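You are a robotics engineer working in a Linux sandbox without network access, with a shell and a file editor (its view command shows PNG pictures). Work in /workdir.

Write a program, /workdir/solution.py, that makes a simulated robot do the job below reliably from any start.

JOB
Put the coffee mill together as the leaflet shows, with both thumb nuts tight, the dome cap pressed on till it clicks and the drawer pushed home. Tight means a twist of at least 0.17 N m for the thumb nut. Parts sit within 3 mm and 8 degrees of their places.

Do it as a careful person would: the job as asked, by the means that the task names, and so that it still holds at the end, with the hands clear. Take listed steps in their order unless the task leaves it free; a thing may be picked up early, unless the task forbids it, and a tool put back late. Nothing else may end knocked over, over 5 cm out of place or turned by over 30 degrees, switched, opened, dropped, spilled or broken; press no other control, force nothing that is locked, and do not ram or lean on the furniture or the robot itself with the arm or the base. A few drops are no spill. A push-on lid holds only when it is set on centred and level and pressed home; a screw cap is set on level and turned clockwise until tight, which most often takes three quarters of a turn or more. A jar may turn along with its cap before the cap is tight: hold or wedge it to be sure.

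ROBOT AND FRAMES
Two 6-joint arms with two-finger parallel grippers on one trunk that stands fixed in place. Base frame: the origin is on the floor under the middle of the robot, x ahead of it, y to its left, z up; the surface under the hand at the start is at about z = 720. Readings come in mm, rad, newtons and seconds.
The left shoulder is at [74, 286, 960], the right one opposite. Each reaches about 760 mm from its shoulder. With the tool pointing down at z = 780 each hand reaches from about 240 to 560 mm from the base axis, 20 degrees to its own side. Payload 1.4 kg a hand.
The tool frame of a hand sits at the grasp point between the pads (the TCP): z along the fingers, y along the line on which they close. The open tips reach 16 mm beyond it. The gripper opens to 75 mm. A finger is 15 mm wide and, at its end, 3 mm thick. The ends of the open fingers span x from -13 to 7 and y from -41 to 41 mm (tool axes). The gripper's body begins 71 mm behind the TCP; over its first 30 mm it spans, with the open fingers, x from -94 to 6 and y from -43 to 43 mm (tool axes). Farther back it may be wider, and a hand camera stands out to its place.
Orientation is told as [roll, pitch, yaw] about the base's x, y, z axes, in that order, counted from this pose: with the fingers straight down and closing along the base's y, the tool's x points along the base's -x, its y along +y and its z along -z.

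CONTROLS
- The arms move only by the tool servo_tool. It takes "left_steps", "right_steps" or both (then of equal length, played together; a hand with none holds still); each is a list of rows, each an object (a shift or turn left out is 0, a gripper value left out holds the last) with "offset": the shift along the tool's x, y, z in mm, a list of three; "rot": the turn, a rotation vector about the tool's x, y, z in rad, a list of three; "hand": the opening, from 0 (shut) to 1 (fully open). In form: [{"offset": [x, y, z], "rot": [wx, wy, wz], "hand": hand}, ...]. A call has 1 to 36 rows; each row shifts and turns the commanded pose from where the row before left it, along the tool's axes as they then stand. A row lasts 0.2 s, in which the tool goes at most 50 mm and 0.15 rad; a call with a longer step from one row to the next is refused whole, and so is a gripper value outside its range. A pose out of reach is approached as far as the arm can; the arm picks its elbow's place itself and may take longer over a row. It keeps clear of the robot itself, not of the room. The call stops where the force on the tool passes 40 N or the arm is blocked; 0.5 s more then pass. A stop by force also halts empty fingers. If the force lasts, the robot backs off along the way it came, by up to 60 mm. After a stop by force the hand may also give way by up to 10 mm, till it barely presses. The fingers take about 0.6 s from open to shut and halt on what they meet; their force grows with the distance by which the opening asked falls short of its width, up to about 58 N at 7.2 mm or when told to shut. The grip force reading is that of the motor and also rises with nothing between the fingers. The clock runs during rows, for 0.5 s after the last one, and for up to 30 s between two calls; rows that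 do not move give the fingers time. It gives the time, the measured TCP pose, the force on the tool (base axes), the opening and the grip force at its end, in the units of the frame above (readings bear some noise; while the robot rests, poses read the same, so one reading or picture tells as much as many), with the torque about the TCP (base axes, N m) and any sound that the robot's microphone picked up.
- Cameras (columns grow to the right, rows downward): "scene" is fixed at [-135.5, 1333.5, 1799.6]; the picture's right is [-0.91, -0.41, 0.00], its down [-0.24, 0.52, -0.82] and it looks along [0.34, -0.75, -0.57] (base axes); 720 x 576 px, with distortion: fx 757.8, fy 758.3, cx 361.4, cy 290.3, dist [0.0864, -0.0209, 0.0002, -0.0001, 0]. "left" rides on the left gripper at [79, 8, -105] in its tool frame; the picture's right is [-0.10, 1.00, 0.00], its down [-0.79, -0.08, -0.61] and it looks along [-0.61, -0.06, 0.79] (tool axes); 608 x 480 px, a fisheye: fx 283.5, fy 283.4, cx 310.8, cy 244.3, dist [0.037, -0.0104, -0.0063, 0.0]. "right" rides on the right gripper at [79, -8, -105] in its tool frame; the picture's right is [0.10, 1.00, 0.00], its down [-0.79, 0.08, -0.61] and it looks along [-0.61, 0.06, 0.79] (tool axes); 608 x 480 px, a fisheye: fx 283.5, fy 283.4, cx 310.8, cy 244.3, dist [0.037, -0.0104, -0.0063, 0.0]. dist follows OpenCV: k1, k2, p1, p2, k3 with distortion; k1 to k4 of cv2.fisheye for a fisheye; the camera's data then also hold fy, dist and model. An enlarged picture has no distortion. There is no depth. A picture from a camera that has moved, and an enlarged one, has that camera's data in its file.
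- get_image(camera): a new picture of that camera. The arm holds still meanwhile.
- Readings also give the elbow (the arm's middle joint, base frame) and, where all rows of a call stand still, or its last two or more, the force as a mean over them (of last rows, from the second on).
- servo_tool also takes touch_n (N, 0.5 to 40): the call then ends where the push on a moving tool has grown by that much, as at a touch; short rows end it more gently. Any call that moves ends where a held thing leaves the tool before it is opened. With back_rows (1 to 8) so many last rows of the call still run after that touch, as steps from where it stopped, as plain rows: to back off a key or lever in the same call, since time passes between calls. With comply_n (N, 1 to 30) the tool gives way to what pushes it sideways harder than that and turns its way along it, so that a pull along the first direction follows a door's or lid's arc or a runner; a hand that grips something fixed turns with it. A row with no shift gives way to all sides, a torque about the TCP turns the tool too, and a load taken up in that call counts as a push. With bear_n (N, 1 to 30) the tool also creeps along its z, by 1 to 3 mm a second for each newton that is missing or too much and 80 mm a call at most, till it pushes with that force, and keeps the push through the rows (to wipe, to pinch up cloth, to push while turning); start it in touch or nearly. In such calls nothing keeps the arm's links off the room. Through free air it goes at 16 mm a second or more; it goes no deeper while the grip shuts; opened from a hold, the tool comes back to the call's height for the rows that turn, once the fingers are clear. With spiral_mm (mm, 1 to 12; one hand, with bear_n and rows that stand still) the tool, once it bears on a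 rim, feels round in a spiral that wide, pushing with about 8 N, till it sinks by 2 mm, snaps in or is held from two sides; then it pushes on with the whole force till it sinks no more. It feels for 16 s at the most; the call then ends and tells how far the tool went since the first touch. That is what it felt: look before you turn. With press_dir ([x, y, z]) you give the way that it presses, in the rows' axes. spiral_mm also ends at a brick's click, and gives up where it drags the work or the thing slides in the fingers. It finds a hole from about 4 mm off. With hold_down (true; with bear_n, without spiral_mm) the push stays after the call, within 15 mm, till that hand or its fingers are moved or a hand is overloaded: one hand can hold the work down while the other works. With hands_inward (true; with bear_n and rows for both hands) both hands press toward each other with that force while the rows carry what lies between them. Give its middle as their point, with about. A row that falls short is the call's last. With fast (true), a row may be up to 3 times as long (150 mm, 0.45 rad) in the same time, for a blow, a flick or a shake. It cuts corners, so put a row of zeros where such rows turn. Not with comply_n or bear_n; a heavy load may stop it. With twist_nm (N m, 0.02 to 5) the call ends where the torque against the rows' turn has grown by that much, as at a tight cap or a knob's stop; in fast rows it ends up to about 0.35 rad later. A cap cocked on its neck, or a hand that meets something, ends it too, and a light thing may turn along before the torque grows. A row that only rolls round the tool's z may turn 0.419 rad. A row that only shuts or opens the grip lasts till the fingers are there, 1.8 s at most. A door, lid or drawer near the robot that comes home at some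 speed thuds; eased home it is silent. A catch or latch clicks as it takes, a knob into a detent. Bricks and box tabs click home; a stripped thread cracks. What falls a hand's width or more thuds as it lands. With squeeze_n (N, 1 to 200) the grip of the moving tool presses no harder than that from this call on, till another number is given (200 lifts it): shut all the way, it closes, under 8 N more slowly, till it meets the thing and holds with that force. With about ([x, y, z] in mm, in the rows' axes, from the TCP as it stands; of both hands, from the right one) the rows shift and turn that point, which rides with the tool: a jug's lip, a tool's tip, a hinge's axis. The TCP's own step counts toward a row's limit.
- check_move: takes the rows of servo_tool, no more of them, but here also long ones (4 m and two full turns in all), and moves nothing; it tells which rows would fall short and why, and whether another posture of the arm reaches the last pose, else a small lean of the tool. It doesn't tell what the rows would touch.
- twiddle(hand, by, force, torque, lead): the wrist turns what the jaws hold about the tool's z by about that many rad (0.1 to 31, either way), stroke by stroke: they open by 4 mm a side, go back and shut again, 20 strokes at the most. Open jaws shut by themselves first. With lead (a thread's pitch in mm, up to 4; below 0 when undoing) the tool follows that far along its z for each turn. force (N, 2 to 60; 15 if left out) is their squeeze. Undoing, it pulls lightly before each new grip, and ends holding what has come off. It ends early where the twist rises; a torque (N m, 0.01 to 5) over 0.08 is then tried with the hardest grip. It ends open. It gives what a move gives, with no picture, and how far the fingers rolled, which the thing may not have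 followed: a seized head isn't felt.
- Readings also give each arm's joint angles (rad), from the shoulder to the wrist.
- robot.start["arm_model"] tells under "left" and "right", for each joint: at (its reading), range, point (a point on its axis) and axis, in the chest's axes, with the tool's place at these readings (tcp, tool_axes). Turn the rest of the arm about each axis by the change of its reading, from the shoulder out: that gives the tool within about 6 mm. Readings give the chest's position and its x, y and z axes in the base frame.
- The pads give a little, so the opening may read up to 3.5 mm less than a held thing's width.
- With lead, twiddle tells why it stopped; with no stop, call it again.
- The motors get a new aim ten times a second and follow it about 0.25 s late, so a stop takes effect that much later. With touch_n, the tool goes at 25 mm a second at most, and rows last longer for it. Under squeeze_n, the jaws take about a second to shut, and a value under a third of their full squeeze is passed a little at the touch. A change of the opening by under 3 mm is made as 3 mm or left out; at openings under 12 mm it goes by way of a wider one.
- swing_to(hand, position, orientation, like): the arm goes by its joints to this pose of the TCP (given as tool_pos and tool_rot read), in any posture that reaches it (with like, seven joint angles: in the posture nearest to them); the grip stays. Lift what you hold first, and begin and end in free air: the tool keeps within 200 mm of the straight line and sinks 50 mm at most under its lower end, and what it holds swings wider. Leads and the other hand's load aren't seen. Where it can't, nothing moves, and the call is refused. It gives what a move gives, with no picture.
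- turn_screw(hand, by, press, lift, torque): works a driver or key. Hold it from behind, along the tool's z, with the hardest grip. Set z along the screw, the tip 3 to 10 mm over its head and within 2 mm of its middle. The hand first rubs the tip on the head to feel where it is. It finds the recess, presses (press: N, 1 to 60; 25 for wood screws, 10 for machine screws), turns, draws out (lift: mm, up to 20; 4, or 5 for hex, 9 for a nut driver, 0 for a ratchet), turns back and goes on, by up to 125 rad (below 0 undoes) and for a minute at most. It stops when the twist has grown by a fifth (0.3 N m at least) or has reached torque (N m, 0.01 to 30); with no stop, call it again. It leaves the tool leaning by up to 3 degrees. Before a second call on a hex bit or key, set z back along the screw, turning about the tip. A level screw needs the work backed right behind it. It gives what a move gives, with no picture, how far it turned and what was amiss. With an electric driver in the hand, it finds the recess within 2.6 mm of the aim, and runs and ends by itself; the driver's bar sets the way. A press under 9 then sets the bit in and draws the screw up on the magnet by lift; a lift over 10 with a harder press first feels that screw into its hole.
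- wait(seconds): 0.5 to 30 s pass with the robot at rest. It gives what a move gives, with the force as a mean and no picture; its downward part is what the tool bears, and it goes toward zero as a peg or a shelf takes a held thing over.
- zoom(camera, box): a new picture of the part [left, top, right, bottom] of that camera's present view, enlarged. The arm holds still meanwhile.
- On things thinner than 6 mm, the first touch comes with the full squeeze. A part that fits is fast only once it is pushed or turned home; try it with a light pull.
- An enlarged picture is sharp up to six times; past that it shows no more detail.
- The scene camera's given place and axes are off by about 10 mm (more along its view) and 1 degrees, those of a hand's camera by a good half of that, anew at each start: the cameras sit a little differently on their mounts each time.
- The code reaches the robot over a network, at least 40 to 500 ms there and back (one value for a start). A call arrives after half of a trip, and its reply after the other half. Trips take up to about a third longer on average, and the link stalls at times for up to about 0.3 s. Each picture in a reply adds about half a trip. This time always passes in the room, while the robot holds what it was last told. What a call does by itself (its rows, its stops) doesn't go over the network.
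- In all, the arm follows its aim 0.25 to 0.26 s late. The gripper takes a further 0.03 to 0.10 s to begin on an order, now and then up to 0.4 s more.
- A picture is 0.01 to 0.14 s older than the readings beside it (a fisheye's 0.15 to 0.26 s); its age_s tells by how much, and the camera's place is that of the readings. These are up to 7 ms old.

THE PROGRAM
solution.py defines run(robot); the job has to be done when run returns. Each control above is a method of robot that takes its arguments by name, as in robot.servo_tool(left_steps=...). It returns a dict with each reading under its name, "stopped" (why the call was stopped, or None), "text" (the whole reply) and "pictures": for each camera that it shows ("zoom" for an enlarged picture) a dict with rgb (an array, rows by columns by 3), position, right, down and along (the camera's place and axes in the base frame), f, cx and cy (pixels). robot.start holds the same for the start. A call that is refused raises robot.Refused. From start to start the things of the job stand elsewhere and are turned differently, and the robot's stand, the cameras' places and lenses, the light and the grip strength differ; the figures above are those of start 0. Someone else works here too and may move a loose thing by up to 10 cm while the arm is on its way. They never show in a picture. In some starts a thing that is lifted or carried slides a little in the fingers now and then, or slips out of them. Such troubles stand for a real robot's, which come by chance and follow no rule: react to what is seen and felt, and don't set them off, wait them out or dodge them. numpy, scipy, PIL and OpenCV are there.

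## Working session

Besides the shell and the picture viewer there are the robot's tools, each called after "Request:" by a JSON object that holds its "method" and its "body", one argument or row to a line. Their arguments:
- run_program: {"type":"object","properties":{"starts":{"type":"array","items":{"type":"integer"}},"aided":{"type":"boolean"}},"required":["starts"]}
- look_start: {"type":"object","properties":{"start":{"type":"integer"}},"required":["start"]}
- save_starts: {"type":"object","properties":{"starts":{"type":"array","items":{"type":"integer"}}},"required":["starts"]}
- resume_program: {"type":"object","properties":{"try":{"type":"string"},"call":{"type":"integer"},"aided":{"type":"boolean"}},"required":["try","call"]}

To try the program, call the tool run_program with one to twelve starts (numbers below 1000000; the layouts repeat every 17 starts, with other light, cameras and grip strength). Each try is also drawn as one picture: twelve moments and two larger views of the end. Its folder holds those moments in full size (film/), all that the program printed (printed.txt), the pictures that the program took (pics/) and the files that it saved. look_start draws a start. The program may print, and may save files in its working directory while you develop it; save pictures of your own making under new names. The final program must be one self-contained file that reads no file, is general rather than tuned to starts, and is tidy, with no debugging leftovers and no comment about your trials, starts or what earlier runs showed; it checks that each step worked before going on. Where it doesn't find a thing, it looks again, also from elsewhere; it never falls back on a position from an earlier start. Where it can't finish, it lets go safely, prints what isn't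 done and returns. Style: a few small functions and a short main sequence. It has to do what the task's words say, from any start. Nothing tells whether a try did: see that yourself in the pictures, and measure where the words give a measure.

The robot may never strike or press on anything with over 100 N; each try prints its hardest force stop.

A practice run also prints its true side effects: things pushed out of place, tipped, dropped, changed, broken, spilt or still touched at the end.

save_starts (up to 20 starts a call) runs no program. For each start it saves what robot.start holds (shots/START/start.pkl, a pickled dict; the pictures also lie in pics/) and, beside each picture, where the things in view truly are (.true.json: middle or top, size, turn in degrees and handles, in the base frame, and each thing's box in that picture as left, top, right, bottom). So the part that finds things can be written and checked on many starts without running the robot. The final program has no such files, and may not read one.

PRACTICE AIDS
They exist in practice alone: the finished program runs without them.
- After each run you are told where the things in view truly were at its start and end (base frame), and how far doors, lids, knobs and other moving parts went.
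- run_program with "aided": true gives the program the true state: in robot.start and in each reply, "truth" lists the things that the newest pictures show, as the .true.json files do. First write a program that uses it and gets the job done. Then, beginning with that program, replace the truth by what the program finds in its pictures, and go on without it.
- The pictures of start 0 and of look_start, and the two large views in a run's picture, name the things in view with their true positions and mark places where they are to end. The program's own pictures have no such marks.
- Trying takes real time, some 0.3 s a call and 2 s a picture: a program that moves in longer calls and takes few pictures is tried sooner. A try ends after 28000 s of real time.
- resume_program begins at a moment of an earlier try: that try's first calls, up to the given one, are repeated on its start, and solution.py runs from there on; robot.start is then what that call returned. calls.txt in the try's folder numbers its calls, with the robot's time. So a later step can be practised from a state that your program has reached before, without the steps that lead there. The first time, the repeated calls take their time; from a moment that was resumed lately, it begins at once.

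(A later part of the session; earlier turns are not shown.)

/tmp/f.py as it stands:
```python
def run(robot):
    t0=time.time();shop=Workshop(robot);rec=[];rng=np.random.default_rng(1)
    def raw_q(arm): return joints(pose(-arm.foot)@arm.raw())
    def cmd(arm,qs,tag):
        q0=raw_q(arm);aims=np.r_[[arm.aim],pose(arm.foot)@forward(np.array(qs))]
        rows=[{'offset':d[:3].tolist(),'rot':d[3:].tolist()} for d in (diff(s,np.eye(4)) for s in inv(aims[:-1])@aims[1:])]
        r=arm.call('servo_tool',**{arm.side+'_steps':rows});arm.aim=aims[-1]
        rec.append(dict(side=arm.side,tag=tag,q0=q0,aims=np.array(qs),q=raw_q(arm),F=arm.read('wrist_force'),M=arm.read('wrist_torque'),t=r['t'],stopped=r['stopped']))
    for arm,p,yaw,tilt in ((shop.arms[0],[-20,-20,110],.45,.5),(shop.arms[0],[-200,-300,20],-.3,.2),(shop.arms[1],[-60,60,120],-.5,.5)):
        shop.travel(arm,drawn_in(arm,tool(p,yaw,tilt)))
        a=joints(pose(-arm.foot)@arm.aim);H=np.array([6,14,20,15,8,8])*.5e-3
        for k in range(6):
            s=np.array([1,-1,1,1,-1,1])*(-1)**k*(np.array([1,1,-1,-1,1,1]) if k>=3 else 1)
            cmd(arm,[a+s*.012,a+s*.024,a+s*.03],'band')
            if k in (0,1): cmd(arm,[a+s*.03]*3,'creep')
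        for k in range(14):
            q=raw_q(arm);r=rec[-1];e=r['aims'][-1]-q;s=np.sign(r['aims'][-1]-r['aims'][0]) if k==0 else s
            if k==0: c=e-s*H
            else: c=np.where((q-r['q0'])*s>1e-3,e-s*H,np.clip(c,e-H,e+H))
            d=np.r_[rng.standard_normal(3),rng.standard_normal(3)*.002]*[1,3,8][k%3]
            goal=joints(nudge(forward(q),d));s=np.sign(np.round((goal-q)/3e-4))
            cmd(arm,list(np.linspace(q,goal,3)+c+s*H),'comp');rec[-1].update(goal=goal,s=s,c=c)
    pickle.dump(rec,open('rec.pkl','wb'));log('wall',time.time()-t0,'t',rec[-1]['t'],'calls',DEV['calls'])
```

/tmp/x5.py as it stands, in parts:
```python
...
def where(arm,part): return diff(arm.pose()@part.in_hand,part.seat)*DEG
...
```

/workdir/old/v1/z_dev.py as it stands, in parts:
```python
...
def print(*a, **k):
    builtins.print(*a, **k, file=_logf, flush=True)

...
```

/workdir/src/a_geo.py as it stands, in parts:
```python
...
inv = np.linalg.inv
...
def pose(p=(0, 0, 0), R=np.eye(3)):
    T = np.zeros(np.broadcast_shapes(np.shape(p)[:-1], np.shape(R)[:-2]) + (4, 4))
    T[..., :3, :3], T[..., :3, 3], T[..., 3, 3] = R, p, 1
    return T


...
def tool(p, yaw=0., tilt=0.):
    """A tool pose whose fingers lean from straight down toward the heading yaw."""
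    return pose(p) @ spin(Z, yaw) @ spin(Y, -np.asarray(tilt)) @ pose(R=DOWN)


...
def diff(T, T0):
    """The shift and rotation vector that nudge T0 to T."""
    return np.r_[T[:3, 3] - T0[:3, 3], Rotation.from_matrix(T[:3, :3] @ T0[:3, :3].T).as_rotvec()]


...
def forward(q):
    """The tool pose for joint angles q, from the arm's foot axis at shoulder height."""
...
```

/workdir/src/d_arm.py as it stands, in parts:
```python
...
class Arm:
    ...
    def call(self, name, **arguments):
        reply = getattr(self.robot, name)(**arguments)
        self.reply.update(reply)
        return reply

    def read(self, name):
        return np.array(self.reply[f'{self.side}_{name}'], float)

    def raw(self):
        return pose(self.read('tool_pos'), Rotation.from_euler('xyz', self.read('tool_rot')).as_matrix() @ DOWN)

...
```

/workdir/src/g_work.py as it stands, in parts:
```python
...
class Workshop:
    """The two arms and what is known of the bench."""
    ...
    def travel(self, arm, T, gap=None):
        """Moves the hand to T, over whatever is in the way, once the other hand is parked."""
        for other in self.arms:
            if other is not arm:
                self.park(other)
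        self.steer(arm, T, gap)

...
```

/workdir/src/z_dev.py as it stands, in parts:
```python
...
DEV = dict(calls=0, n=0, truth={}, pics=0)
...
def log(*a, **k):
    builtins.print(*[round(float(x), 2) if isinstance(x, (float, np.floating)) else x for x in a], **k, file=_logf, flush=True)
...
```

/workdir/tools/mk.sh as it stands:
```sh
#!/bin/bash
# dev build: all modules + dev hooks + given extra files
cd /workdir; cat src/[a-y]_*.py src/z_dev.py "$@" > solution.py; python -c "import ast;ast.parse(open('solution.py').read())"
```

Request:
{"method": "run_program", "body": {
  "starts": [1,2,4,6,9,10]
}}

```text
start 1: the program crashed; ended at 49 s after 32 calls; force stops 0; side effects: none; picture: runs/023_start1/film.png
truly, at the start (base frame, mm): brass bush middle [407.0, 49.0, 737.0], turned 86.0 degrees; ring burr middle [533.0, -280.0, 746.0], turned 29.0 degrees; burr spindle middle [352.0, -196.0, 765.0], turned 103.0 degrees; bean hopper middle [465.0, 198.0, 758.0], turned -90.0 degrees; notched collar middle [338.0, -281.0, 724.0], turned 56.0 degrees; mill crank middle [381.0, -101.0, 747.0], turned -29.0 degrees; grounds drawer middle [490.0, 433.0, 749.0], turned 53.0 degrees; thumb nut middle [560.0, -72.0, 739.0], turned 101.0 degrees; thumb nut middle [523.0, -117.0, 739.0], turned 30.0 degrees; dome cap middle [395.0, -211.0, 740.0], turned -56.0 degrees; coffee mill case middle [535.0, 35.0, 777.0], turned -90.0 degrees; mill board middle [500.0, 35.0, 726.0], turned -90.0 degrees
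truly, at the end (base frame, mm): brass bush middle [407.0, 49.0, 737.0], turned 86.0 degrees; ring burr middle [533.0, -280.0, 746.0], turned 29.0 degrees; burr spindle middle [352.0, -196.0, 765.0], turned 103.0 degrees; bean hopper middle [465.0, 198.0, 758.0], turned -90.0 degrees; notched collar middle [338.0, -281.0, 724.0], turned 56.0 degrees; mill crank middle [381.0, -101.0, 747.0], turned -29.0 degrees; grounds drawer middle [490.0, 433.0, 749.0], turned 53.0 degrees; thumb nut middle [560.0, -72.0, 739.0], turned 101.0 degrees; thumb nut middle [523.0, -117.0, 739.0], turned 30.0 degrees; dome cap middle [395.0, -211.0, 740.0], turned -56.0 degrees; teal gym shorts middle [609.0, -474.0, 754.0], its own corners (two of the hem, then the upper outer ends) [[563.0, -464.0, 721.0], [572.0, -593.0, 721.0], [676.0, -593.0, 725.0], [702.0, -444.0, 722.0]], the middle of its top edge [629.0, -550.0, 721.0], 18% lying open; mill board middle [500.0, 35.0, 726.0], turned -90.0 degrees; coffee mill case middle [535.0, 35.0, 777.0], turned -90.0 degrees
Traceback (most recent call last):
  File "solution.py", line 1392, in run
    cmd(arm,[a+s*.012,a+s*.024,a+s*.03],'band')
    ~~~^^^^^^^^^^^^^^^^^^^^^^^^^^^^^^^^^^^^^^^^
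  File "solution.py", line 1385, in cmd
    r=arm.call('servo_tool',**{arm.side+'_steps':rows});arm.aim=aims[-1]
  File "solution.py", line 1324, in call
    r = _call(self, name, **k); DEV['calls'] += 1; DEV['t'] = r.get('t'); DEV['pics'] += name in ('get_image', 'zoom')
  File "solution.py", line 414, in call
    reply = getattr(self.robot, name)(**arguments)
Refused: row 1 steps farther than a row can; nothing moved

start 2: the program crashed; ended at 45 s after 32 calls; force stops 0; side effects: none; picture: runs/023_start2/film.png
truly, at the start (base frame, mm): brass bush middle [434.0, -24.0, 737.0], turned -85.0 degrees; ring burr middle [475.0, -334.0, 742.0], turned -175.0 degrees; burr spindle middle [531.0, -160.0, 777.0], turned -127.0 degrees; bean hopper middle [465.0, 198.0, 758.0], turned -90.0 degrees; notched collar middle [388.0, -323.0, 733.0], turned 50.0 degrees; mill crank middle [439.0, -195.0, 747.0], turned 64.0 degrees; grounds drawer middle [513.0, 393.0, 754.0], turned 160.0 degrees; thumb nut middle [379.0, -173.0, 729.0], turned 170.0 degrees; thumb nut middle [545.0, -99.0, 739.0], turned 42.0 degrees; dome cap middle [547.0, -214.0, 740.0], turned -117.0 degrees; coffee mill case middle [535.0, 35.0, 777.0], turned -90.0 degrees; mill board middle [500.0, 35.0, 726.0], turned -90.0 degrees; teal gym shorts middle [609.0, -474.0, 754.0], its own corners (two of the hem, then the upper outer ends) [[563.0, -464.0, 721.0], [572.0, -593.0, 721.0], [676.0, -593.0, 725.0], [702.0, -444.0, 722.0]], the middle of its top edge [629.0, -550.0, 721.0], 18% lying open
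truly, at the end (base frame, mm): brass bush middle [434.0, -24.0, 737.0], turned -85.0 degrees; ring burr middle [475.0, -334.0, 742.0], turned -175.0 degrees; burr spindle middle [531.0, -160.0, 777.0], turned -127.0 degrees; bean hopper middle [465.0, 198.0, 758.0], turned -90.0 degrees; notched collar middle [388.0, -323.0, 733.0], turned 50.0 degrees; mill crank middle [439.0, -195.0, 747.0], turned 64.0 degrees; grounds drawer middle [513.0, 393.0, 754.0], turned 160.0 degrees; thumb nut middle [379.0, -173.0, 729.0], turned 170.0 degrees; thumb nut middle [545.0, -99.0, 739.0], turned 42.0 degrees; dome cap middle [547.0, -214.0, 740.0], turned -117.0 degrees; teal gym shorts middle [609.0, -474.0, 754.0], its own corners (two of the hem, then the upper outer ends) [[563.0, -464.0, 721.0], [572.0, -593.0, 721.0], [676.0, -593.0, 725.0], [702.0, -444.0, 722.0]], the middle of its top edge [629.0, -550.0, 721.0], 18% lying open; mill board middle [500.0, 35.0, 726.0], turned -90.0 degrees; coffee mill case middle [535.0, 35.0, 777.0], turned -90.0 degrees
Traceback (most recent call last):
  File "solution.py", line 1392, in run
    cmd(arm,[a+s*.012,a+s*.024,a+s*.03],'band')
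    ~~~^^^^^^^^^^^^^^^^^^^^^^^^^^^^^^^^^^^^^^^^
  File "solution.py", line 1385, in cmd
    r=arm.call('servo_tool',**{arm.side+'_steps':rows});arm.aim=aims[-1]
  File "solution.py", line 1324, in call
    r = _call(self, name, **k); DEV['calls'] += 1; DEV['t'] = r.get('t'); DEV['pics'] += name in ('get_image', 'zoom')
  File "solution.py", line 414, in call
    reply = getattr(self.robot, name)(**arguments)
Refused: row 1 steps farther than a row can; nothing moved

start 4: the program crashed; ended at 53 s after 32 calls; force stops 0; side effects: none; picture: runs/023_start4/film.png
truly, at the start (base frame, mm): brass bush middle [396.0, -42.0, 737.0], turned -170.0 degrees; ring burr middle [598.0, -329.0, 746.0], turned 125.0 degrees; burr spindle middle [407.0, -252.0, 777.0], turned -62.0 degrees; bean hopper middle [465.0, 148.0, 758.0], turned -90.0 degrees; notched collar middle [414.0, -446.0, 724.0], turned -27.0 degrees; mill crank middle [371.0, -186.0, 744.0], turned 26.0 degrees; grounds drawer middle [367.0, 333.0, 750.0], turned -75.0 degrees; thumb nut middle [340.0, -271.0, 727.0], turned 33.0 degrees; thumb nut middle [536.0, -147.0, 739.0], turned -152.0 degrees; dome cap middle [472.0, -267.0, 740.0], turned -90.0 degrees; coffee mill case middle [535.0, -15.0, 777.0], turned -90.0 degrees; mill board middle [500.0, -15.0, 726.0], turned -90.0 degrees
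truly, at the end (base frame, mm): brass bush middle [396.0, -42.0, 737.0], turned -170.0 degrees; ring burr middle [598.0, -329.0, 746.0], turned 125.0 degrees; burr spindle middle [407.0, -252.0, 777.0], turned -62.0 degrees; bean hopper middle [465.0, 148.0, 758.0], turned -90.0 degrees; notched collar middle [414.0, -446.0, 724.0], turned -27.0 degrees; mill crank middle [371.0, -186.0, 744.0], turned 26.0 degrees; grounds drawer middle [367.0, 333.0, 750.0], turned -75.0 degrees; thumb nut middle [340.0, -271.0, 727.0], turned 33.0 degrees; thumb nut middle [536.0, -147.0, 739.0], turned -152.0 degrees; dome cap middle [472.0, -267.0, 740.0], turned -90.0 degrees; mill board middle [500.0, -15.0, 726.0], turned -90.0 degrees; coffee mill case middle [535.0, -15.0, 777.0], turned -90.0 degrees; teal gym shorts middle [609.0, -524.0, 754.0], its own corners (two of the hem, then the upper outer ends) [[563.0, -514.0, 721.0], [572.0, -643.0, 721.0], [676.0, -643.0, 725.0], [702.0, -494.0, 722.0]], the middle of its top edge [629.0, -600.0, 721.0], 18% lying open
Traceback (most recent call last):
  File "solution.py", line 1392, in run
    cmd(arm,[a+s*.012,a+s*.024,a+s*.03],'band')
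    ~~~^^^^^^^^^^^^^^^^^^^^^^^^^^^^^^^^^^^^^^^^
  File "solution.py", line 1385, in cmd
    r=arm.call('servo_tool',**{arm.side+'_steps':rows});arm.aim=aims[-1]
  File "solution.py", line 1324, in call
    r = _call(self, name, **k); DEV['calls'] += 1; DEV['t'] = r.get('t'); DEV['pics'] += name in ('get_image', 'zoom')
  File "solution.py", line 414, in call
    reply = getattr(self.robot, name)(**arguments)
Refused: row 1 steps farther than a row can; nothing moved

start 6: the program crashed; ended at 43 s after 32 calls; force stops 0; side effects: none; picture: runs/023_start6/film.png
truly, at the start (base frame, mm): brass bush middle [337.0, 61.0, 725.0], turned 132.0 degrees; ring burr middle [569.0, -314.0, 746.0], turned 98.0 degrees; burr spindle middle [491.0, -73.0, 777.0], turned 116.0 degrees; bean hopper middle [465.0, 198.0, 758.0], turned -90.0 degrees; notched collar middle [314.0, -256.0, 724.0], turned 124.0 degrees; mill crank middle [498.0, -242.0, 747.0], turned -15.0 degrees; grounds drawer middle [476.0, 403.0, 752.0], turned -170.0 degrees; thumb nut middle [326.0, -188.0, 727.0], turned -69.0 degrees; thumb nut middle [518.0, -150.0, 739.0], turned -16.0 degrees; dome cap middle [574.0, -155.0, 740.0], turned -107.0 degrees; coffee mill case middle [535.0, 35.0, 777.0], turned -90.0 degrees; mill board middle [500.0, 35.0, 726.0], turned -90.0 degrees; teal gym shorts middle [609.0, -474.0, 754.0], its own corners (two of the hem, then the upper outer ends) [[563.0, -464.0, 721.0], [572.0, -593.0, 721.0], [676.0, -593.0, 725.0], [702.0, -444.0, 722.0]], the middle of its top edge [629.0, -550.0, 721.0], 18% lying open
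truly, at the end (base frame, mm): brass bush middle [337.0, 61.0, 725.0], turned 132.0 degrees; ring burr middle [569.0, -314.0, 746.0], turned 98.0 degrees; burr spindle middle [491.0, -73.0, 777.0], turned 116.0 degrees; bean hopper middle [465.0, 198.0, 758.0], turned -90.0 degrees; notched collar middle [314.0, -256.0, 724.0], turned 124.0 degrees; mill crank middle [498.0, -242.0, 747.0], turned -15.0 degrees; grounds drawer middle [476.0, 403.0, 752.0], turned -170.0 degrees; thumb nut middle [326.0, -188.0, 727.0], turned -69.0 degrees; thumb nut middle [518.0, -150.0, 739.0], turned -16.0 degrees; dome cap middle [574.0, -155.0, 740.0], turned -107.0 degrees; teal gym shorts middle [609.0, -474.0, 754.0], its own corners (two of the hem, then the upper outer ends) [[563.0, -464.0, 721.0], [572.0, -593.0, 721.0], [676.0, -593.0, 725.0], [702.0, -444.0, 722.0]], the middle of its top edge [629.0, -550.0, 721.0], 18% lying open; mill board middle [500.0, 35.0, 726.0], turned -90.0 degrees; coffee mill case middle [535.0, 35.0, 777.0], turned -90.0 degrees
Traceback (most recent call last):
  File "solution.py", line 1392, in run
    cmd(arm,[a+s*.012,a+s*.024,a+s*.03],'band')
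    ~~~^^^^^^^^^^^^^^^^^^^^^^^^^^^^^^^^^^^^^^^^
  File "solution.py", line 1385, in cmd
    r=arm.call('servo_tool',**{arm.side+'_steps':rows});arm.aim=aims[-1]
  File "solution.py", line 1324, in call
    r = _call(self, name, **k); DEV['calls'] += 1; DEV['t'] = r.get('t'); DEV['pics'] += name in ('get_image', 'zoom')
  File "solution.py", line 414, in call
    reply = getattr(self.robot, name)(**arguments)
Refused: row 1 steps farther than a row can; nothing moved

start 9: the program crashed; ended at 45 s after 32 calls; force stops 0; side effects: none; picture: runs/023_start9/film.png
truly, at the start (base frame, mm): brass bush middle [329.0, 23.0, 725.0], turned 71.0 degrees; ring burr middle [555.0, -381.0, 743.0], turned 12.0 degrees; burr spindle middle [472.0, -166.0, 777.0], turned -127.0 degrees; bean hopper middle [465.0, 148.0, 758.0], turned -90.0 degrees; notched collar middle [322.0, -435.0, 724.0], turned 46.0 degrees; mill crank middle [364.0, -248.0, 735.0], turned -93.0 degrees; grounds drawer middle [421.0, 371.0, 750.0], turned -140.0 degrees; thumb nut middle [419.0, -243.0, 739.0], turned 159.0 degrees; thumb nut middle [544.0, -176.0, 739.0], turned 89.0 degrees; dome cap middle [472.0, -267.0, 740.0], turned -90.0 degrees; coffee mill case middle [535.0, -15.0, 777.0], turned -90.0 degrees; mill board middle [500.0, -15.0, 726.0], turned -90.0 degrees
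truly, at the end (base frame, mm): brass bush middle [329.0, 23.0, 725.0], turned 71.0 degrees; ring burr middle [555.0, -381.0, 743.0], turned 12.0 degrees; burr spindle middle [472.0, -166.0, 777.0], turned -127.0 degrees; bean hopper middle [465.0, 148.0, 758.0], turned -90.0 degrees; notched collar middle [322.0, -435.0, 724.0], turned 46.0 degrees; mill crank middle [364.0, -248.0, 735.0], turned -93.0 degrees; grounds drawer middle [421.0, 371.0, 750.0], turned -140.0 degrees; thumb nut middle [419.0, -243.0, 739.0], turned 159.0 degrees; thumb nut middle [544.0, -176.0, 739.0], turned 89.0 degrees; dome cap middle [472.0, -267.0, 740.0], turned -90.0 degrees; mill board middle [500.0, -15.0, 726.0], turned -90.0 degrees; coffee mill case middle [535.0, -15.0, 777.0], turned -90.0 degrees; teal gym shorts middle [609.0, -524.0, 754.0], its own corners (two of the hem, then the upper outer ends) [[563.0, -514.0, 721.0], [572.0, -643.0, 721.0], [676.0, -643.0, 725.0], [702.0, -494.0, 722.0]], the middle of its top edge [629.0, -600.0, 721.0], 18% lying open
Traceback (most recent call last):
  File "solution.py", line 1392, in run
    cmd(arm,[a+s*.012,a+s*.024,a+s*.03],'band')
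    ~~~^^^^^^^^^^^^^^^^^^^^^^^^^^^^^^^^^^^^^^^^
  File "solution.py", line 1385, in cmd
    r=arm.call('servo_tool',**{arm.side+'_steps':rows});arm.aim=aims[-1]
  File "solution.py", line 1324, in call
    r = _call(self, name, **k); DEV['calls'] += 1; DEV['t'] = r.get('t'); DEV['pics'] += name in ('get_image', 'zoom')
  File "solution.py", line 414, in call
    reply = getattr(self.robot, name)(**arguments)
Refused: row 1 steps farther than a row can; nothing moved

start 10: the program crashed; ended at 45 s after 32 calls; force stops 0; side effects: none; picture: runs/023_start10/film.png
truly, at the start (base frame, mm): brass bush middle [296.0, -109.0, 725.0], turned -68.0 degrees; ring burr middle [527.0, -392.0, 746.0], turned 36.0 degrees; burr spindle middle [572.0, -328.0, 777.0], turned 71.0 degrees; bean hopper middle [485.0, 98.0, 758.0], turned 1.0 degrees; notched collar middle [306.0, -344.0, 724.0], turned -100.0 degrees; mill crank middle [503.0, -187.0, 747.0], turned 13.0 degrees; grounds drawer middle [514.0, 303.0, 752.0], turned 8.0 degrees; thumb nut middle [352.0, -228.0, 727.0], turned 65.0 degrees; thumb nut middle [514.0, -258.0, 739.0], turned -114.0 degrees; dome cap middle [378.0, -318.0, 728.0], turned -68.0 degrees; coffee mill case middle [535.0, -65.0, 777.0], turned -90.0 degrees; mill board middle [500.0, -65.0, 726.0], turned -90.0 degrees
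truly, at the end (base frame, mm): brass bush middle [296.0, -109.0, 725.0], turned -68.0 degrees; ring burr middle [527.0, -392.0, 746.0], turned 36.0 degrees; burr spindle middle [572.0, -328.0, 777.0], turned 71.0 degrees; bean hopper middle [485.0, 98.0, 758.0], turned 1.0 degrees; notched collar middle [306.0, -344.0, 724.0], turned -100.0 degrees; mill crank middle [503.0, -187.0, 747.0], turned 13.0 degrees; grounds drawer middle [514.0, 303.0, 752.0], turned 8.0 degrees; thumb nut middle [352.0, -228.0, 727.0], turned 65.0 degrees; thumb nut middle [514.0, -258.0, 739.0], turned -114.0 degrees; dome cap middle [378.0, -318.0, 728.0], turned -68.0 degrees; mill board middle [500.0, -65.0, 726.0], turned -90.0 degrees; coffee mill case middle [535.0, -65.0, 777.0], turned -90.0 degrees; teal gym shorts middle [609.0, -574.0, 754.0], its own corners (two of the hem, then the upper outer ends) [[563.0, -564.0, 721.0], [572.0, -693.0, 721.0], [676.0, -693.0, 725.0], [702.0, -544.0, 722.0]], the middle of its top edge [629.0, -650.0, 721.0], 18% lying open
Traceback (most recent call last):
  File "solution.py", line 1392, in run
    cmd(arm,[a+s*.012,a+s*.024,a+s*.03],'band')
    ~~~^^^^^^^^^^^^^^^^^^^^^^^^^^^^^^^^^^^^^^^^
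  File "solution.py", line 1385, in cmd
    r=arm.call('servo_tool',**{arm.side+'_steps':rows});arm.aim=aims[-1]
  File "solution.py", line 1324, in call
    r = _call(self, name, **k); DEV['calls'] += 1; DEV['t'] = r.get('t'); DEV['pics'] += name in ('get_image', 'zoom')
  File "solution.py", line 414, in call
    reply = getattr(self.robot, name)(**arguments)
Refused: row 1 steps farther than a row can; nothing moved
```

```bash
cd /workdir; cat runs/023_start*/log.txt; ps aux --sort=-%cpu | head -5 | cut -c1-150
```

```text
USER       PID %CPU %MEM    VSZ   RSS TTY      STAT START   TIME COMMAND
root         1  0.3  0.3  68076 15568 ?        S<Ll 14:47   0:52 /process_api --firecracker-init --addr 0.0.0.0:2024 --max-ws-buffer-size 32768 --bloc
root      1310  0.2  0.0      0     0 ?        I    15:18   0:35 [kdamond.0]
root      4511  0.0  0.0      0     0 ?        I    19:15   0:00 [kworker/0:2-events_power_efficient]
```

```bash
cd /workdir
cat >> src/z_dev.py <<'E'
def run(robot):
    import traceback; t0 = time.time()
    try: main(robot)
    except Exception: log(traceback.format_exc()[-700:]); print('failed', traceback.format_exc().strip().split('\n')[-1])
    log('END wall', time.time() - t0, 'calls', DEV['calls'], 'pics', DEV['pics'], 't', DEV.get('t'), 'cpu', time.process_time())
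E
sed -i "s/DEV\['t'\] = r.get('t')/DEV['t'] = r.get('t', DEV.get('t'))/" src/z_dev.py
sed -i 's/^def run(robot)/def main(robot)/' /tmp/f.py /tmp/m.py
sed -i "s/cmd(arm,\[a+s\*.012,a+s\*.024,a+s\*.03\],'band')/cmd(arm,list(np.linspace(joints(pose(-arm.foot)@arm.aim),a+s*.03,5)[1:]),'band')/" /tmp/f.py
tools/mk.sh /tmp/f.py
```

```text
(no output)
```

Request:
{"method": "run_program", "body": {
  "starts": [1,4,10],
  "aided": true
}}

```text
start 1: the program ran to its end; ended at 113 s after 71 calls; force stops 0; side effects: none; picture: runs/024_start1/film.png
truly, at the start (base frame, mm): brass bush middle [407.0, 49.0, 737.0], turned 86.0 degrees; ring burr middle [533.0, -280.0, 746.0], turned 29.0 degrees; burr spindle middle [352.0, -196.0, 765.0], turned 103.0 degrees; bean hopper middle [465.0, 198.0, 758.0], turned -90.0 degrees; notched collar middle [338.0, -281.0, 724.0], turned 56.0 degrees; mill crank middle [381.0, -101.0, 747.0], turned -29.0 degrees; grounds drawer middle [490.0, 433.0, 749.0], turned 53.0 degrees; thumb nut middle [560.0, -72.0, 739.0], turned 101.0 degrees; thumb nut middle [523.0, -117.0, 739.0], turned 30.0 degrees; dome cap middle [395.0, -211.0, 740.0], turned -56.0 degrees; coffee mill case middle [535.0, 35.0, 777.0], turned -90.0 degrees; mill board middle [500.0, 35.0, 726.0], turned -90.0 degrees
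truly, at the end (base frame, mm): brass bush middle [407.0, 49.0, 737.0], turned 86.0 degrees; ring burr middle [533.0, -280.0, 746.0], turned 29.0 degrees; burr spindle middle [352.0, -196.0, 765.0], turned 103.0 degrees; bean hopper middle [465.0, 198.0, 758.0], turned -90.0 degrees; notched collar middle [338.0, -281.0, 724.0], turned 56.0 degrees; mill crank middle [381.0, -101.0, 747.0], turned -29.0 degrees; grounds drawer middle [490.0, 433.0, 749.0], turned 53.0 degrees; thumb nut middle [560.0, -72.0, 739.0], turned 101.0 degrees; thumb nut middle [523.0, -117.0, 739.0], turned 30.0 degrees; dome cap middle [395.0, -211.0, 740.0], turned -56.0 degrees; coffee mill case middle [535.0, 35.0, 777.0], turned -90.0 degrees; mill board middle [500.0, 35.0, 726.0], turned -90.0 degrees; coffee mill leaflet middle [769.0, 245.0, 853.0], turned -90.0 degrees; teal gym shorts middle [609.0, -474.0, 754.0], its own corners (two of the hem, then the upper outer ends) [[563.0, -464.0, 721.0], [572.0, -593.0, 721.0], [676.0, -593.0, 725.0], [702.0, -444.0, 722.0]], the middle of its top edge [629.0, -550.0, 721.0], 18% lying open

start 4: the program ran to its end; ended at 118 s after 71 calls; force stops 0; side effects: none; picture: runs/024_start4/film.png
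truly, at the start (base frame, mm): brass bush middle [396.0, -42.0, 737.0], turned -170.0 degrees; ring burr middle [598.0, -329.0, 746.0], turned 125.0 degrees; burr spindle middle [407.0, -252.0, 777.0], turned -62.0 degrees; bean hopper middle [465.0, 148.0, 758.0], turned -90.0 degrees; notched collar middle [414.0, -446.0, 724.0], turned -27.0 degrees; mill crank middle [371.0, -186.0, 744.0], turned 26.0 degrees; grounds drawer middle [367.0, 333.0, 750.0], turned -75.0 degrees; thumb nut middle [340.0, -271.0, 727.0], turned 33.0 degrees; thumb nut middle [536.0, -147.0, 739.0], turned -152.0 degrees; dome cap middle [472.0, -267.0, 740.0], turned -90.0 degrees; coffee mill case middle [535.0, -15.0, 777.0], turned -90.0 degrees; mill board middle [500.0, -15.0, 726.0], turned -90.0 degrees
truly, at the end (base frame, mm): brass bush middle [396.0, -42.0, 737.0], turned -170.0 degrees; ring burr middle [598.0, -329.0, 746.0], turned 125.0 degrees; burr spindle middle [407.0, -252.0, 777.0], turned -62.0 degrees; bean hopper middle [465.0, 148.0, 758.0], turned -90.0 degrees; notched collar middle [414.0, -446.0, 724.0], turned -27.0 degrees; mill crank middle [371.0, -186.0, 744.0], turned 26.0 degrees; grounds drawer middle [367.0, 333.0, 750.0], turned -75.0 degrees; thumb nut middle [340.0, -271.0, 727.0], turned 33.0 degrees; thumb nut middle [536.0, -147.0, 739.0], turned -152.0 degrees; dome cap middle [472.0, -267.0, 740.0], turned -90.0 degrees; coffee mill case middle [535.0, -15.0, 777.0], turned -90.0 degrees; mill board middle [500.0, -15.0, 726.0], turned -90.0 degrees; coffee mill leaflet middle [758.0, 210.0, 853.0], turned -81.0 degrees; teal gym shorts middle [609.0, -524.0, 754.0], its own corners (two of the hem, then the upper outer ends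) [[563.0, -514.0, 721.0], [572.0, -643.0, 721.0], [676.0, -643.0, 725.0], [702.0, -494.0, 722.0]], the middle of its top edge [629.0, -600.0, 721.0], 18% lying open

start 10: the program ran to its end; ended at 102 s after 71 calls; force stops 0; side effects: none; picture: runs/024_start10/film.png
truly, at the start (base frame, mm): brass bush middle [296.0, -109.0, 725.0], turned -68.0 degrees; ring burr middle [527.0, -392.0, 746.0], turned 36.0 degrees; burr spindle middle [572.0, -328.0, 777.0], turned 71.0 degrees; bean hopper middle [485.0, 98.0, 758.0], turned 1.0 degrees; notched collar middle [306.0, -344.0, 724.0], turned -100.0 degrees; mill crank middle [503.0, -187.0, 747.0], turned 13.0 degrees; grounds drawer middle [514.0, 303.0, 752.0], turned 8.0 degrees; thumb nut middle [352.0, -228.0, 727.0], turned 65.0 degrees; thumb nut middle [514.0, -258.0, 739.0], turned -114.0 degrees; dome cap middle [378.0, -318.0, 728.0], turned -68.0 degrees; coffee mill case middle [535.0, -65.0, 777.0], turned -90.0 degrees; mill board middle [500.0, -65.0, 726.0], turned -90.0 degrees
truly, at the end (base frame, mm): brass bush middle [296.0, -109.0, 725.0], turned -68.0 degrees; ring burr middle [527.0, -392.0, 746.0], turned 36.0 degrees; burr spindle middle [572.0, -328.0, 777.0], turned 71.0 degrees; bean hopper middle [485.0, 98.0, 758.0], turned 1.0 degrees; notched collar middle [306.0, -344.0, 724.0], turned -100.0 degrees; mill crank middle [503.0, -187.0, 747.0], turned 13.0 degrees; grounds drawer middle [514.0, 303.0, 752.0], turned 8.0 degrees; thumb nut middle [352.0, -228.0, 727.0], turned 65.0 degrees; thumb nut middle [514.0, -258.0, 739.0], turned -114.0 degrees; dome cap middle [321.0, -253.0, 728.0], turned -77.0 degrees; coffee mill case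 middle [535.0, -65.0, 777.0], turned -90.0 degrees; mill board middle [500.0, -65.0, 726.0], turned -90.0 degrees; coffee mill leaflet middle [776.0, 272.0, 853.0], turned -96.0 degrees; teal gym shorts middle [609.0, -574.0, 754.0], its own corners (two of the hem, then the upper outer ends) [[563.0, -564.0, 721.0], [572.0, -693.0, 721.0], [676.0, -693.0, 725.0], [702.0, -544.0, 722.0]], the middle of its top edge [629.0, -650.0, 721.0], 18% lying open
```

```bash
cd /workdir; cat runs/024_start*/log.txt; cat > /tmp/an.py <<'E'
exec(open('/workdir/tools/lib.py').read())
np.set_printoptions(precision=1,suppress=True)
for f in sorted(glob.glob('/workdir/runs/024*/rec.pkl')):
    rec=pickle.load(open(f,'rb'));print(f)
    for b in range(3):
        R=rec[b*22:b*22+22];B=[r for r in R if r['tag']=='band']
        e=np.array([r['aims'][-1]-r['q'] for r in B])*1e3;s=np.sign(np.array([r['aims'][-1]-r['aims'][0] for r in B]))
        up=np.array([e[s[:,j]>0,j].mean() for j in range(6)]);dn=np.array([e[s[:,j]<0,j].mean() for j in range(6)])
        res=np.array([(e[:,j]-np.where(s[:,j]>0,up[j],dn[j])).std() for j in range(6)])
        print(' ',R[0]['side'],'half',(up-dn)/2,'centre',(up+dn)/2,'res',res,'creep',np.abs(np.array([(r['q']-r['q0'])*1e3 for r in R if r['tag']=='creep'])).max(0))
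        C=[r for r in R if r['tag']=='comp'];E=np.array([diff(forward(r['q']),forward(r['goal']))[:3] for r in C])
        print('     comp err',np.abs(E).mean(0),np.abs(E).max(0),'joint',np.mean([(r['q']-r['goal'])*r['s'] for r in C],0)*1e3)
E
python /tmp/an.py
```

```text
wall 72.07 t 112.5 calls 71
END wall 72.07 calls 71 pics 0 t 112.5 cpu 0.92
wall 66.07 t 101.5 calls 71
END wall 66.07 calls 71 pics 0 t 101.5 cpu 0.94
wall 74.37 t 118.1 calls 71
END wall 74.37 calls 71 pics 0 t 118.1 cpu 0.93
/workdir/runs/024_start1/rec.pkl
  right half [ 2.5  7.2  2.7 -0.6  6.   3.3] centre [ 2.3 -1.5 -1.4  0.9 -2.1 -1.6] res [1.7 3.9 4.2 3.2 2.6 1.1] creep [0.4 0.6 8.  1.5 1.3 1.4]
     comp err [1.8 1.1 3.5] [4.  4.3 6.5] joint [ 1.4 -1.6  3.4  1.8  0.7  2.2]
  right half [2.5 3.  1.9 3.4 5.2 4.9] centre [ 1.5 -4.6  5.8 -5.  -0.  -0.6] res [1.4 2.6 3.3 2.1 2.1 1.2] creep [1.  1.5 0.9 0.8 1.1 2. ]
     comp err [3.6 0.9 1.4] [7.3 1.6 3.3] joint [2.1 0.3 9.5 4.8 0.3 2.2]
  left half [2.3 6.8 5.7 2.1 4.2 3.8] centre [-0.6 -2.  -3.6 -0.3  1.3  0.8] res [1.6 3.  3.7 2.2 1.9 2.1] creep [0.6 1.7 3.  3.2 2.3 0.5]
     comp err [0.9 1.  1.6] [2.9 2.2 6.1] joint [ 0.3 -1.2  3.2  2.2 -0.5  1.2]
/workdir/runs/024_start10/rec.pkl
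  right half [3.2 5.7 1.3 2.1 5.6 4.5] centre [ 0.2 -1.6 -0.4 -0.6  0.2 -1.7] res [1.7 4.3 8.1 4.3 1.8 1.2] creep [3.1 0.6 2.3 1.9 2.  0.4]
     comp err [2.1 1.  3.3] [3.6 3.5 5.7] joint [ 0.5 -3.6  2.7  1.2 -0.4  1.7]
  right half [ 2.2  8.1 -0.1  5.3  3.4  3.7] centre [ 5.  -3.3  4.5 -1.1 -2.4 -5.8] res [1.4 1.8 3.4 3.5 2.2 1.9] creep [0.5 0.7 0.9 0.8 0.4 1.6]
     comp err [4.7 0.5 1.4] [8.4 1.  2.5] joint [ 0.4  0.6 10.3  4.3  0.4  0.9]
  left half [1.5 7.6 2.7 2.4 3.2 5. ] centre [-1.8 -2.8  1.2 -1.3  0.2  0.2] res [0.8 1.5 3.7 4.3 0.7 0.9] creep [0.2 0.1 0.6 0.5 0.1 0.2]
     comp err [1.6 1.6 2.1] [4.7 4.  5.3] joint [ 0.9 -1.5  5.1  0.9  1.8  0.5]
/workdir/runs/024_start4/rec.pkl
  right half [3.  5.6 3.8 3.9 6.6 2.3] centre [-0.1 -0.8 -3.6 -0.2 -1.   0.4] res [1.3 2.9 6.6 7.1 2.  2. ] creep [0.6 0.4 1.6 1.4 2.3 0.6]
     comp err [1.1 0.7 1.9] [4.2 2.  4.1] joint [ 0.4 -2.3  2.   0.6 -0.5  0.8]
  right half [2.4 5.3 3.4 6.5 5.8 4.2] centre [ 2.6 -1.9 -1.5  1.8  0.1 -1.2] res [2.8 2.8 2.9 3.9 2.3 2.8] creep [0.3 0.3 0.4 0.1 0.1 0.3]
     comp err [4.2 0.9 1.9] [7.7 1.7 3. ] joint [2.4 0.3 8.9 1.9 0.2 1.5]
  left half [ 2.2  8.8 -1.4  8.4  6.1  4.2] centre [ 0.1 -2.7  4.3 -2.2 -0.3  0.8] res [0.8 2.8 6.9 3.9 1.6 1.1] creep [0.8 1.8 1.7 3.3 0.9 2. ]
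     comp err [1.2 1.1 2. ] [3.7 4.3 4.8] joint [ 0.1  0.3  4.1  0.9  0.1 -1.1]
```

```bash
cd /workdir && cat > /tmp/an.py <<'E'
exec(open('/workdir/tools/lib.py').read())
np.set_printoptions(precision=1,suppress=True,linewidth=200)
for f,b in (('024_start4',0),('024_start4',1),('024_start10',2)):
    rec=pickle.load(open(f'/workdir/runs/{f}/rec.pkl','rb'));R=rec[b*22:b*22+22];prev=None;print(f,b,np.round(R[0]['q'],2).tolist())
    for r in R:
        a=r['aims'][-1];print(r['tag'][:4],'daim',' '.join(f'{x:6.1f}' for x in (a-(r['aims'][0] if prev is None else prev))*1e3),'| dq',' '.join(f'{x:6.1f}' for x in (r['q']-r['q0'])*1e3),'| e',' '.join(f'{x:5.1f}' for x in (a-r['q'])*1e3));prev=a
E
python /tmp/an.py
```

```text
024_start4 0 [0.57, 0.82, 0.71, -2.0, -0.07, -0.06]
band daim   22.5  -22.5   22.5   22.5  -22.5   22.5 | dq   31.0  -19.4   28.5   22.4  -25.3   19.3 | e   2.3  -4.5  -8.6   8.0  -8.9   3.6
cree daim    0.0    0.0    0.0    0.0    0.0    0.0 | dq   -0.2   -0.4    1.4   -1.1    0.1    0.2 | e   2.5  -4.1 -10.0   9.1  -9.0   3.4
band daim  -60.0   60.0  -60.0  -60.0   60.0  -60.0 | dq  -53.6   51.4  -69.5  -35.0   44.4  -56.1 | e  -3.9   4.5  -0.6 -15.9   6.6  -0.5
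cree daim    0.0    0.0    0.0    0.0    0.0    0.0 | dq    0.6    0.4   -1.6    1.4   -2.3   -0.6 | e  -4.5   4.1   1.0 -17.4   8.9   0.1
band daim   60.0  -60.0   60.0   60.0  -60.0   60.0 | dq   51.4  -44.2   54.1   41.1  -45.3   54.6 | e   4.1 -11.7   6.9   1.5  -5.8   5.5
band daim  -60.0   60.0    0.0    0.0   60.0  -60.0 | dq  -55.1   41.2   10.2   -1.4   51.9  -51.6 | e  -0.8   7.1  -3.3   2.9   2.2  -2.9
band daim   60.0  -60.0  -60.0  -60.0  -60.0   60.0 | dq   57.0  -49.7  -49.2  -64.7  -49.6   58.0 | e   2.3  -3.3 -14.1   7.7  -8.2  -0.9
band daim  -60.0   60.0   60.0   60.0   60.0  -60.0 | dq  -53.2   53.9   39.9   65.5   43.8  -58.4 | e  -4.6   2.9   6.0   2.2   8.1  -2.4
comp daim    7.5    8.3  -37.0   11.5   -9.5    4.0 | dq    3.3    6.0  -21.7    7.8   -1.4   -0.8 | e  -0.4   5.2  -9.3   6.0   0.0   2.4
comp daim    3.8  -18.1   23.2   -7.4    9.2   -6.0 | dq    2.9   -2.0    6.5    1.3    0.6   -4.8 | e   0.5 -11.0   7.4  -2.7   8.6   1.2
comp daim    1.0  -38.4   85.2  -57.3    5.5   -8.7 | dq    0.0  -32.4   71.7  -40.6    9.0   -6.4 | e   1.4 -17.0  20.9 -19.3   5.1  -1.1
comp daim   -3.1   -1.2    1.5   17.2    1.6    9.6 | dq   -0.4   -4.9   14.4   -3.3   -0.1    4.6 | e  -1.2 -13.2   7.9   1.1   6.7   3.8
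comp daim   -4.6  -48.5   87.2  -51.3   -8.4    2.9 | dq   -4.8  -49.9   89.3  -46.5    0.5    1.1 | e  -1.0 -11.8   5.8  -3.7  -2.2   5.6
comp daim  -44.3   62.8  -91.7   31.9   61.4   36.1 | dq  -43.5   45.2  -78.8   23.4   53.0   37.1 | e  -1.8   5.7  -7.1   4.7   6.2   4.6
comp daim   -2.1  -23.4   36.6  -24.4   -8.5    1.0 | dq   -1.3   -2.3   16.7  -11.0   -0.6    4.7 | e  -2.6 -15.4  12.8  -8.7  -1.8   0.9
comp daim   -4.9   -7.9   15.3   -7.4    9.3    1.4 | dq   -4.2   -5.2    9.5   -0.3    2.2    1.9 | e  -3.2 -18.1  18.6 -15.7   5.3   0.5
comp daim   16.8   76.8 -146.8   94.9  -21.4  -22.7 | dq   11.1   51.9 -120.4   71.3  -13.8  -20.2 | e   2.5   6.7  -7.8   7.9  -2.2  -2.0
comp daim   -8.2  -15.4   -0.6   -7.6   -0.4   10.0 | dq   -3.5    1.4  -12.9    4.7   -2.4    0.7 | e  -2.2 -10.1   4.5  -4.4  -0.2   7.2
comp daim    9.2   22.8   -5.4   13.0   -7.4  -11.3 | dq    4.4    3.4    7.2    5.4    0.3   -1.1 | e   2.6   9.3  -8.0   3.2  -7.9  -3.0
comp daim    4.8   50.2  -42.3    7.2   15.9  -13.8 | dq    3.2   55.5  -50.6   15.2    5.2   -7.5 | e   4.2   3.9   0.3  -4.8   2.9  -9.3
comp daim    1.8  -18.8   28.2  -20.0   -8.7   -4.8 | dq    2.3  -13.9   34.4  -28.0   -1.3   -8.2 | e   3.7  -1.0  -5.9   3.2  -4.4  -5.9
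comp daim   -6.5  -19.5   28.5  -18.2   -5.9   -4.8 | dq   -3.5  -10.6   17.1   -8.6   -5.3   -9.6 | e   0.7  -9.9   5.5  -6.5  -5.0  -1.1
024_start4 1 [0.02, 0.21, 1.99, -2.36, -0.08, -0.26]
band daim   22.5  -22.5   22.5   22.5  -22.5   22.5 | dq   24.2  -27.8   30.5   23.2  -31.5   23.9 | e   1.6 -11.3   6.5   1.9  -3.2   3.7
cree daim    0.0    0.0    0.0    0.0    0.0    0.0 | dq    0.0   -0.3    0.4   -0.1   -0.0   -0.0 | e   1.6 -11.0   6.1   2.0  -3.2   3.7
band daim  -60.0   60.0  -60.0  -60.0   60.0  -60.0 | dq  -59.4   45.6  -50.6  -51.3   54.0  -49.5 | e   1.0   3.5  -3.3  -6.7   2.8  -6.8
cree daim    0.0    0.0    0.0    0.0    0.0    0.0 | dq   -0.3    0.0   -0.0   -0.0    0.1    0.3 | e   1.3   3.4  -3.3  -6.7   2.7  -7.1
band daim   60.0  -60.0   60.0   60.0  -60.0   60.0 | dq   54.9  -54.0   56.7   44.4  -51.0   51.4 | e   6.4  -2.6   0.0   8.8  -6.3   1.5
band daim  -60.0   60.0    0.0    0.0   60.0  -60.0 | dq  -49.6   52.1    0.9   11.2   44.6  -58.2 | e  -4.0   5.3  -0.8  -2.4   9.1  -0.3
band daim   60.0  -60.0  -60.0  -60.0  -60.0   60.0 | dq   48.9  -46.9  -54.4  -59.5  -43.0   55.9 | e   7.1  -7.8  -6.4  -2.8  -7.8   3.8
band daim  -60.0   60.0   60.0   60.0   60.0  -60.0 | dq  -56.6   50.8   54.5   42.9   46.3  -46.9 | e   3.6   1.4  -0.9  14.2   5.8  -9.3
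comp daim    8.5    5.2  -23.7  -15.6   -8.2   -1.6 | dq    4.5    9.0  -23.1   -0.4    2.4   -2.0 | e   7.6  -2.4  -1.5  -1.0  -4.8  -8.9
comp daim    3.0   13.9  -17.3   25.2   -3.9  -16.2 | dq    9.4    9.5  -14.9   17.3   -4.6  -16.7 | e   1.3   2.0  -3.8   6.8  -4.1  -8.4
comp daim   -7.5   18.5   52.7  -76.9   15.5   22.5 | dq   -5.0   16.5   45.1  -61.5    6.6    9.9 | e  -1.2   4.0   3.8  -8.5   4.9   4.2
comp daim    7.6  -19.2    0.8   17.8    0.3  -12.7 | dq    4.9   -5.7    3.4    1.3    3.2   -4.9 | e   1.4  -9.5   1.2   8.1   1.9  -3.6
comp daim   -6.8   35.4  -39.2  -18.4    1.6   13.7 | dq   -1.9   24.2  -38.7   -4.2   -0.1    6.6 | e  -3.5   1.7   0.7  -6.1   3.6   3.5
comp daim   -3.6    4.4   43.9  -44.8   10.1   12.9 | dq   -6.0    5.7   38.1  -42.5   10.6   19.6 | e  -1.1   0.4   6.6  -8.5   3.0  -3.2
comp daim   -5.6   15.7  -29.3   -1.4    1.5    3.5 | dq   -6.0    7.2  -10.9  -11.5    2.0    2.6 | e  -0.7   8.9 -11.8   1.6   2.5  -2.4
comp daim   13.3  -20.0   42.3  -18.4  -11.5  -11.6 | dq    8.3   -4.7   30.5  -15.3   -4.6  -10.6 | e   4.3  -6.4  -0.1  -1.5  -4.4  -3.4
comp daim   14.3  -10.5   22.3  -16.6  -17.5  -27.2 | dq   17.4  -10.9   20.1  -16.8  -14.0  -26.6 | e   1.2  -6.0   2.1  -1.2  -7.8  -4.0
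comp daim  -11.6   17.4    1.4   -4.9   11.7   13.0 | dq   -6.6   10.8    1.6   -1.1    1.3    4.0 | e  -3.8   0.7   1.8  -5.0   2.5   5.0
comp daim   -6.1    8.0  -27.7   16.5    2.4   -9.2 | dq   -8.6    7.1  -22.4    8.0    2.9    0.9 | e  -1.3   1.5  -3.4   3.5   2.0  -5.1
comp daim   -5.5   40.5  -14.1  -49.2  -17.3   41.3 | dq   -6.3   44.7  -21.5  -37.8   -8.3   35.6 | e  -0.5  -2.6   3.9  -7.9  -7.0   0.6
comp daim    6.4    4.3   25.6   -8.1   -0.2   -8.8 | dq    6.6    2.3   22.0  -12.5   -4.9   -7.0 | e  -0.7  -0.5   7.4  -3.5  -2.4  -1.2
comp daim   -2.9  -17.2  -26.6   36.8   11.7    8.6 | dq   -5.4   -6.4  -19.2   27.5    8.0    7.3 | e   1.9 -11.4   0.1   5.7   1.3   0.1
024_start10 2 [-0.48, 0.56, 1.12, -2.15, -0.02, 0.03]
band daim   22.5  -22.5   22.5   22.5  -22.5   22.5 | dq   25.2   -4.5   10.8   22.6  -21.3   27.6 | e  -0.7  -8.7  -1.7   9.5  -2.5   4.6
cree daim    0.0    0.0    0.0    0.0    0.0    0.0 | dq   -0.2    0.1   -0.6    0.5    0.1    0.2 | e  -0.5  -8.9  -1.1   9.0  -2.6   4.4
band daim  -60.0   60.0  -60.0  -60.0   60.0  -60.0 | dq  -55.6   45.8  -55.7  -46.6   53.6  -49.9 | e  -4.9   5.3  -5.4  -4.4   3.8  -5.7
cree daim    0.0    0.0    0.0    0.0    0.0    0.0 | dq    0.0   -0.0   -0.3    0.4    0.0    0.0 | e  -4.9   5.4  -5.1  -4.7   3.8  -5.7
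band daim   60.0  -60.0   60.0   60.0  -60.0   60.0 | dq   54.9  -44.5   47.2   59.8  -54.0   49.7 | e   0.2 -10.2   7.7  -4.5  -2.2   4.6
band daim  -60.0   60.0    0.0    0.0   60.0  -60.0 | dq  -57.5   43.5    4.6   -0.7   55.2  -51.9 | e  -2.3   6.3   3.1  -3.8   2.6  -3.5
band daim   60.0  -60.0  -60.0  -60.0  -60.0   60.0 | dq   58.2  -41.3  -59.2  -60.8  -53.3   49.9 | e  -0.5 -12.3   2.4  -3.0  -4.2   6.5
band daim  -60.0   60.0   60.0   60.0   60.0  -60.0 | dq  -57.8   44.9   56.0   58.6   51.9  -48.5 | e  -2.8   2.8   6.4  -1.6   4.0  -5.0
comp daim   -1.0  -15.7    3.1  -16.2    0.8    9.2 | dq   -4.2   -2.9    6.2  -14.3    6.7    2.1 | e   0.4 -10.0   3.3  -3.5  -2.0   2.1
comp daim    7.5  -21.9   41.6  -19.7  -12.6    9.1 | dq    7.7  -21.3   35.4  -14.7  -11.4    5.8 | e   0.3 -10.6   9.4  -8.5  -3.3   5.5
comp daim  -10.2   63.4  -76.2   56.4   32.0  -33.8 | dq   -7.1   43.8  -57.6   36.0   23.4  -27.6 | e  -2.8   8.9  -9.1  12.0   5.3  -0.8
comp daim   -1.1  -16.4   30.3  -23.3    2.1   11.0 | dq   -2.2   -1.8    8.3   -1.2    6.4    7.5 | e  -1.7  -5.7  12.9 -10.2   1.1   2.7
comp daim   -7.6   43.1  -68.6   35.8  -15.4   12.6 | dq   -5.8   29.6  -46.9   18.1   -9.8   10.0 | e  -3.5   7.8  -8.9   7.5  -4.6   5.3
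comp daim  -24.2   34.0 -113.5   83.2   53.3   13.7 | dq  -26.2   35.1 -117.6   88.4   44.5   17.7 | e  -1.5   6.8  -4.7   2.3   4.2   1.2
comp daim   -2.3  -15.8   28.2  -21.0    4.5   -4.0 | dq   -1.6   -5.4   25.3  -16.1    7.1   -2.3 | e  -2.2  -3.7  -1.8  -2.6   1.6  -0.5
comp daim   -0.5   21.5  -29.3   -1.3  -12.7  -11.4 | dq    0.8   11.8  -26.9   -6.4   -7.8   -6.2 | e  -3.5   6.1  -4.2   2.6  -3.3  -5.7
comp daim   -8.9  -24.8   49.3  -20.3   19.5   26.0 | dq   -7.7  -13.4   49.0  -17.1   13.0   16.3 | e  -4.7  -5.3  -3.9  -0.6   3.2   3.9
comp daim   -0.9   -3.3    8.6   -7.9    1.2    1.6 | dq   -0.7   -0.0    2.2   -1.3   -1.5   -1.2 | e  -4.9  -8.5   2.5  -7.2   5.9   6.7
comp daim   -8.7   -9.4   11.7   -3.4    1.8  -12.4 | dq   -9.3   -3.3    2.9   -1.9    3.0   -2.5 | e  -4.3 -14.7  11.3  -8.7   4.7  -3.3
comp daim    8.7   22.7   32.7  -46.6    7.2  -25.6 | dq    5.5    1.4   52.3  -53.0    3.9  -29.3 | e  -1.1   6.7  -8.3  -2.3   8.0   0.4
comp daim    1.6    1.7  -24.2   18.7  -13.4   -0.8 | dq   -0.2    0.9  -21.7   10.9   -4.2    0.3 | e   0.7   7.5 -10.9   5.4  -1.2  -0.7
comp daim   -9.2  -35.0   59.4  -33.8   11.7    9.5 | dq   -4.6  -11.6   36.4  -16.3    9.8    6.0 | e  -3.9 -15.9  12.1 -12.0   0.7   2.8
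```

```bash
cd /workdir && cat > /tmp/f.py <<'E'
def main(robot):
    shop=Workshop(robot);rec=[];arm=shop.arms[0]
    shop.travel(arm,tool([-100,-300,60],0.,.3))
    def cmd(steps,tag,ax=Y):
        aims=np.array([arm.aim]+[pose(ax*s)@arm.aim for s in np.cumsum(steps)])
        rows=[{'offset':d[:3].tolist(),'rot':d[3:].tolist()} for d in (diff(s,np.eye(4)) for s in inv(aims[:-1])@aims[1:])]
        r=arm.call('servo_tool',right_steps=rows);arm.aim=aims[-1];rec.append((tag,np.sign(sum(steps)),diff(arm.aim,arm.raw())))
    for tag,st in dict(A=[10],B=[2]*5,C=[8,.5,.5,.5,.5],D=[10,0,0,0],E=[20,20],F=[9,.2,.2,.2,.2,.1,.1]).items():
        for k in range(12): cmd(np.array(st)*(-1)**k,tag)
    for s in (.3,1,3):
        for k in range(10): cmd([s],f's{s}')
    for s in (-1,-3):
        for k in range(10): cmd([s],f'z{s}',Z)
    pickle.dump(rec,open('rec.pkl','wb'))
E
tools/mk.sh /tmp/f.py
```

```text
(no output)
```

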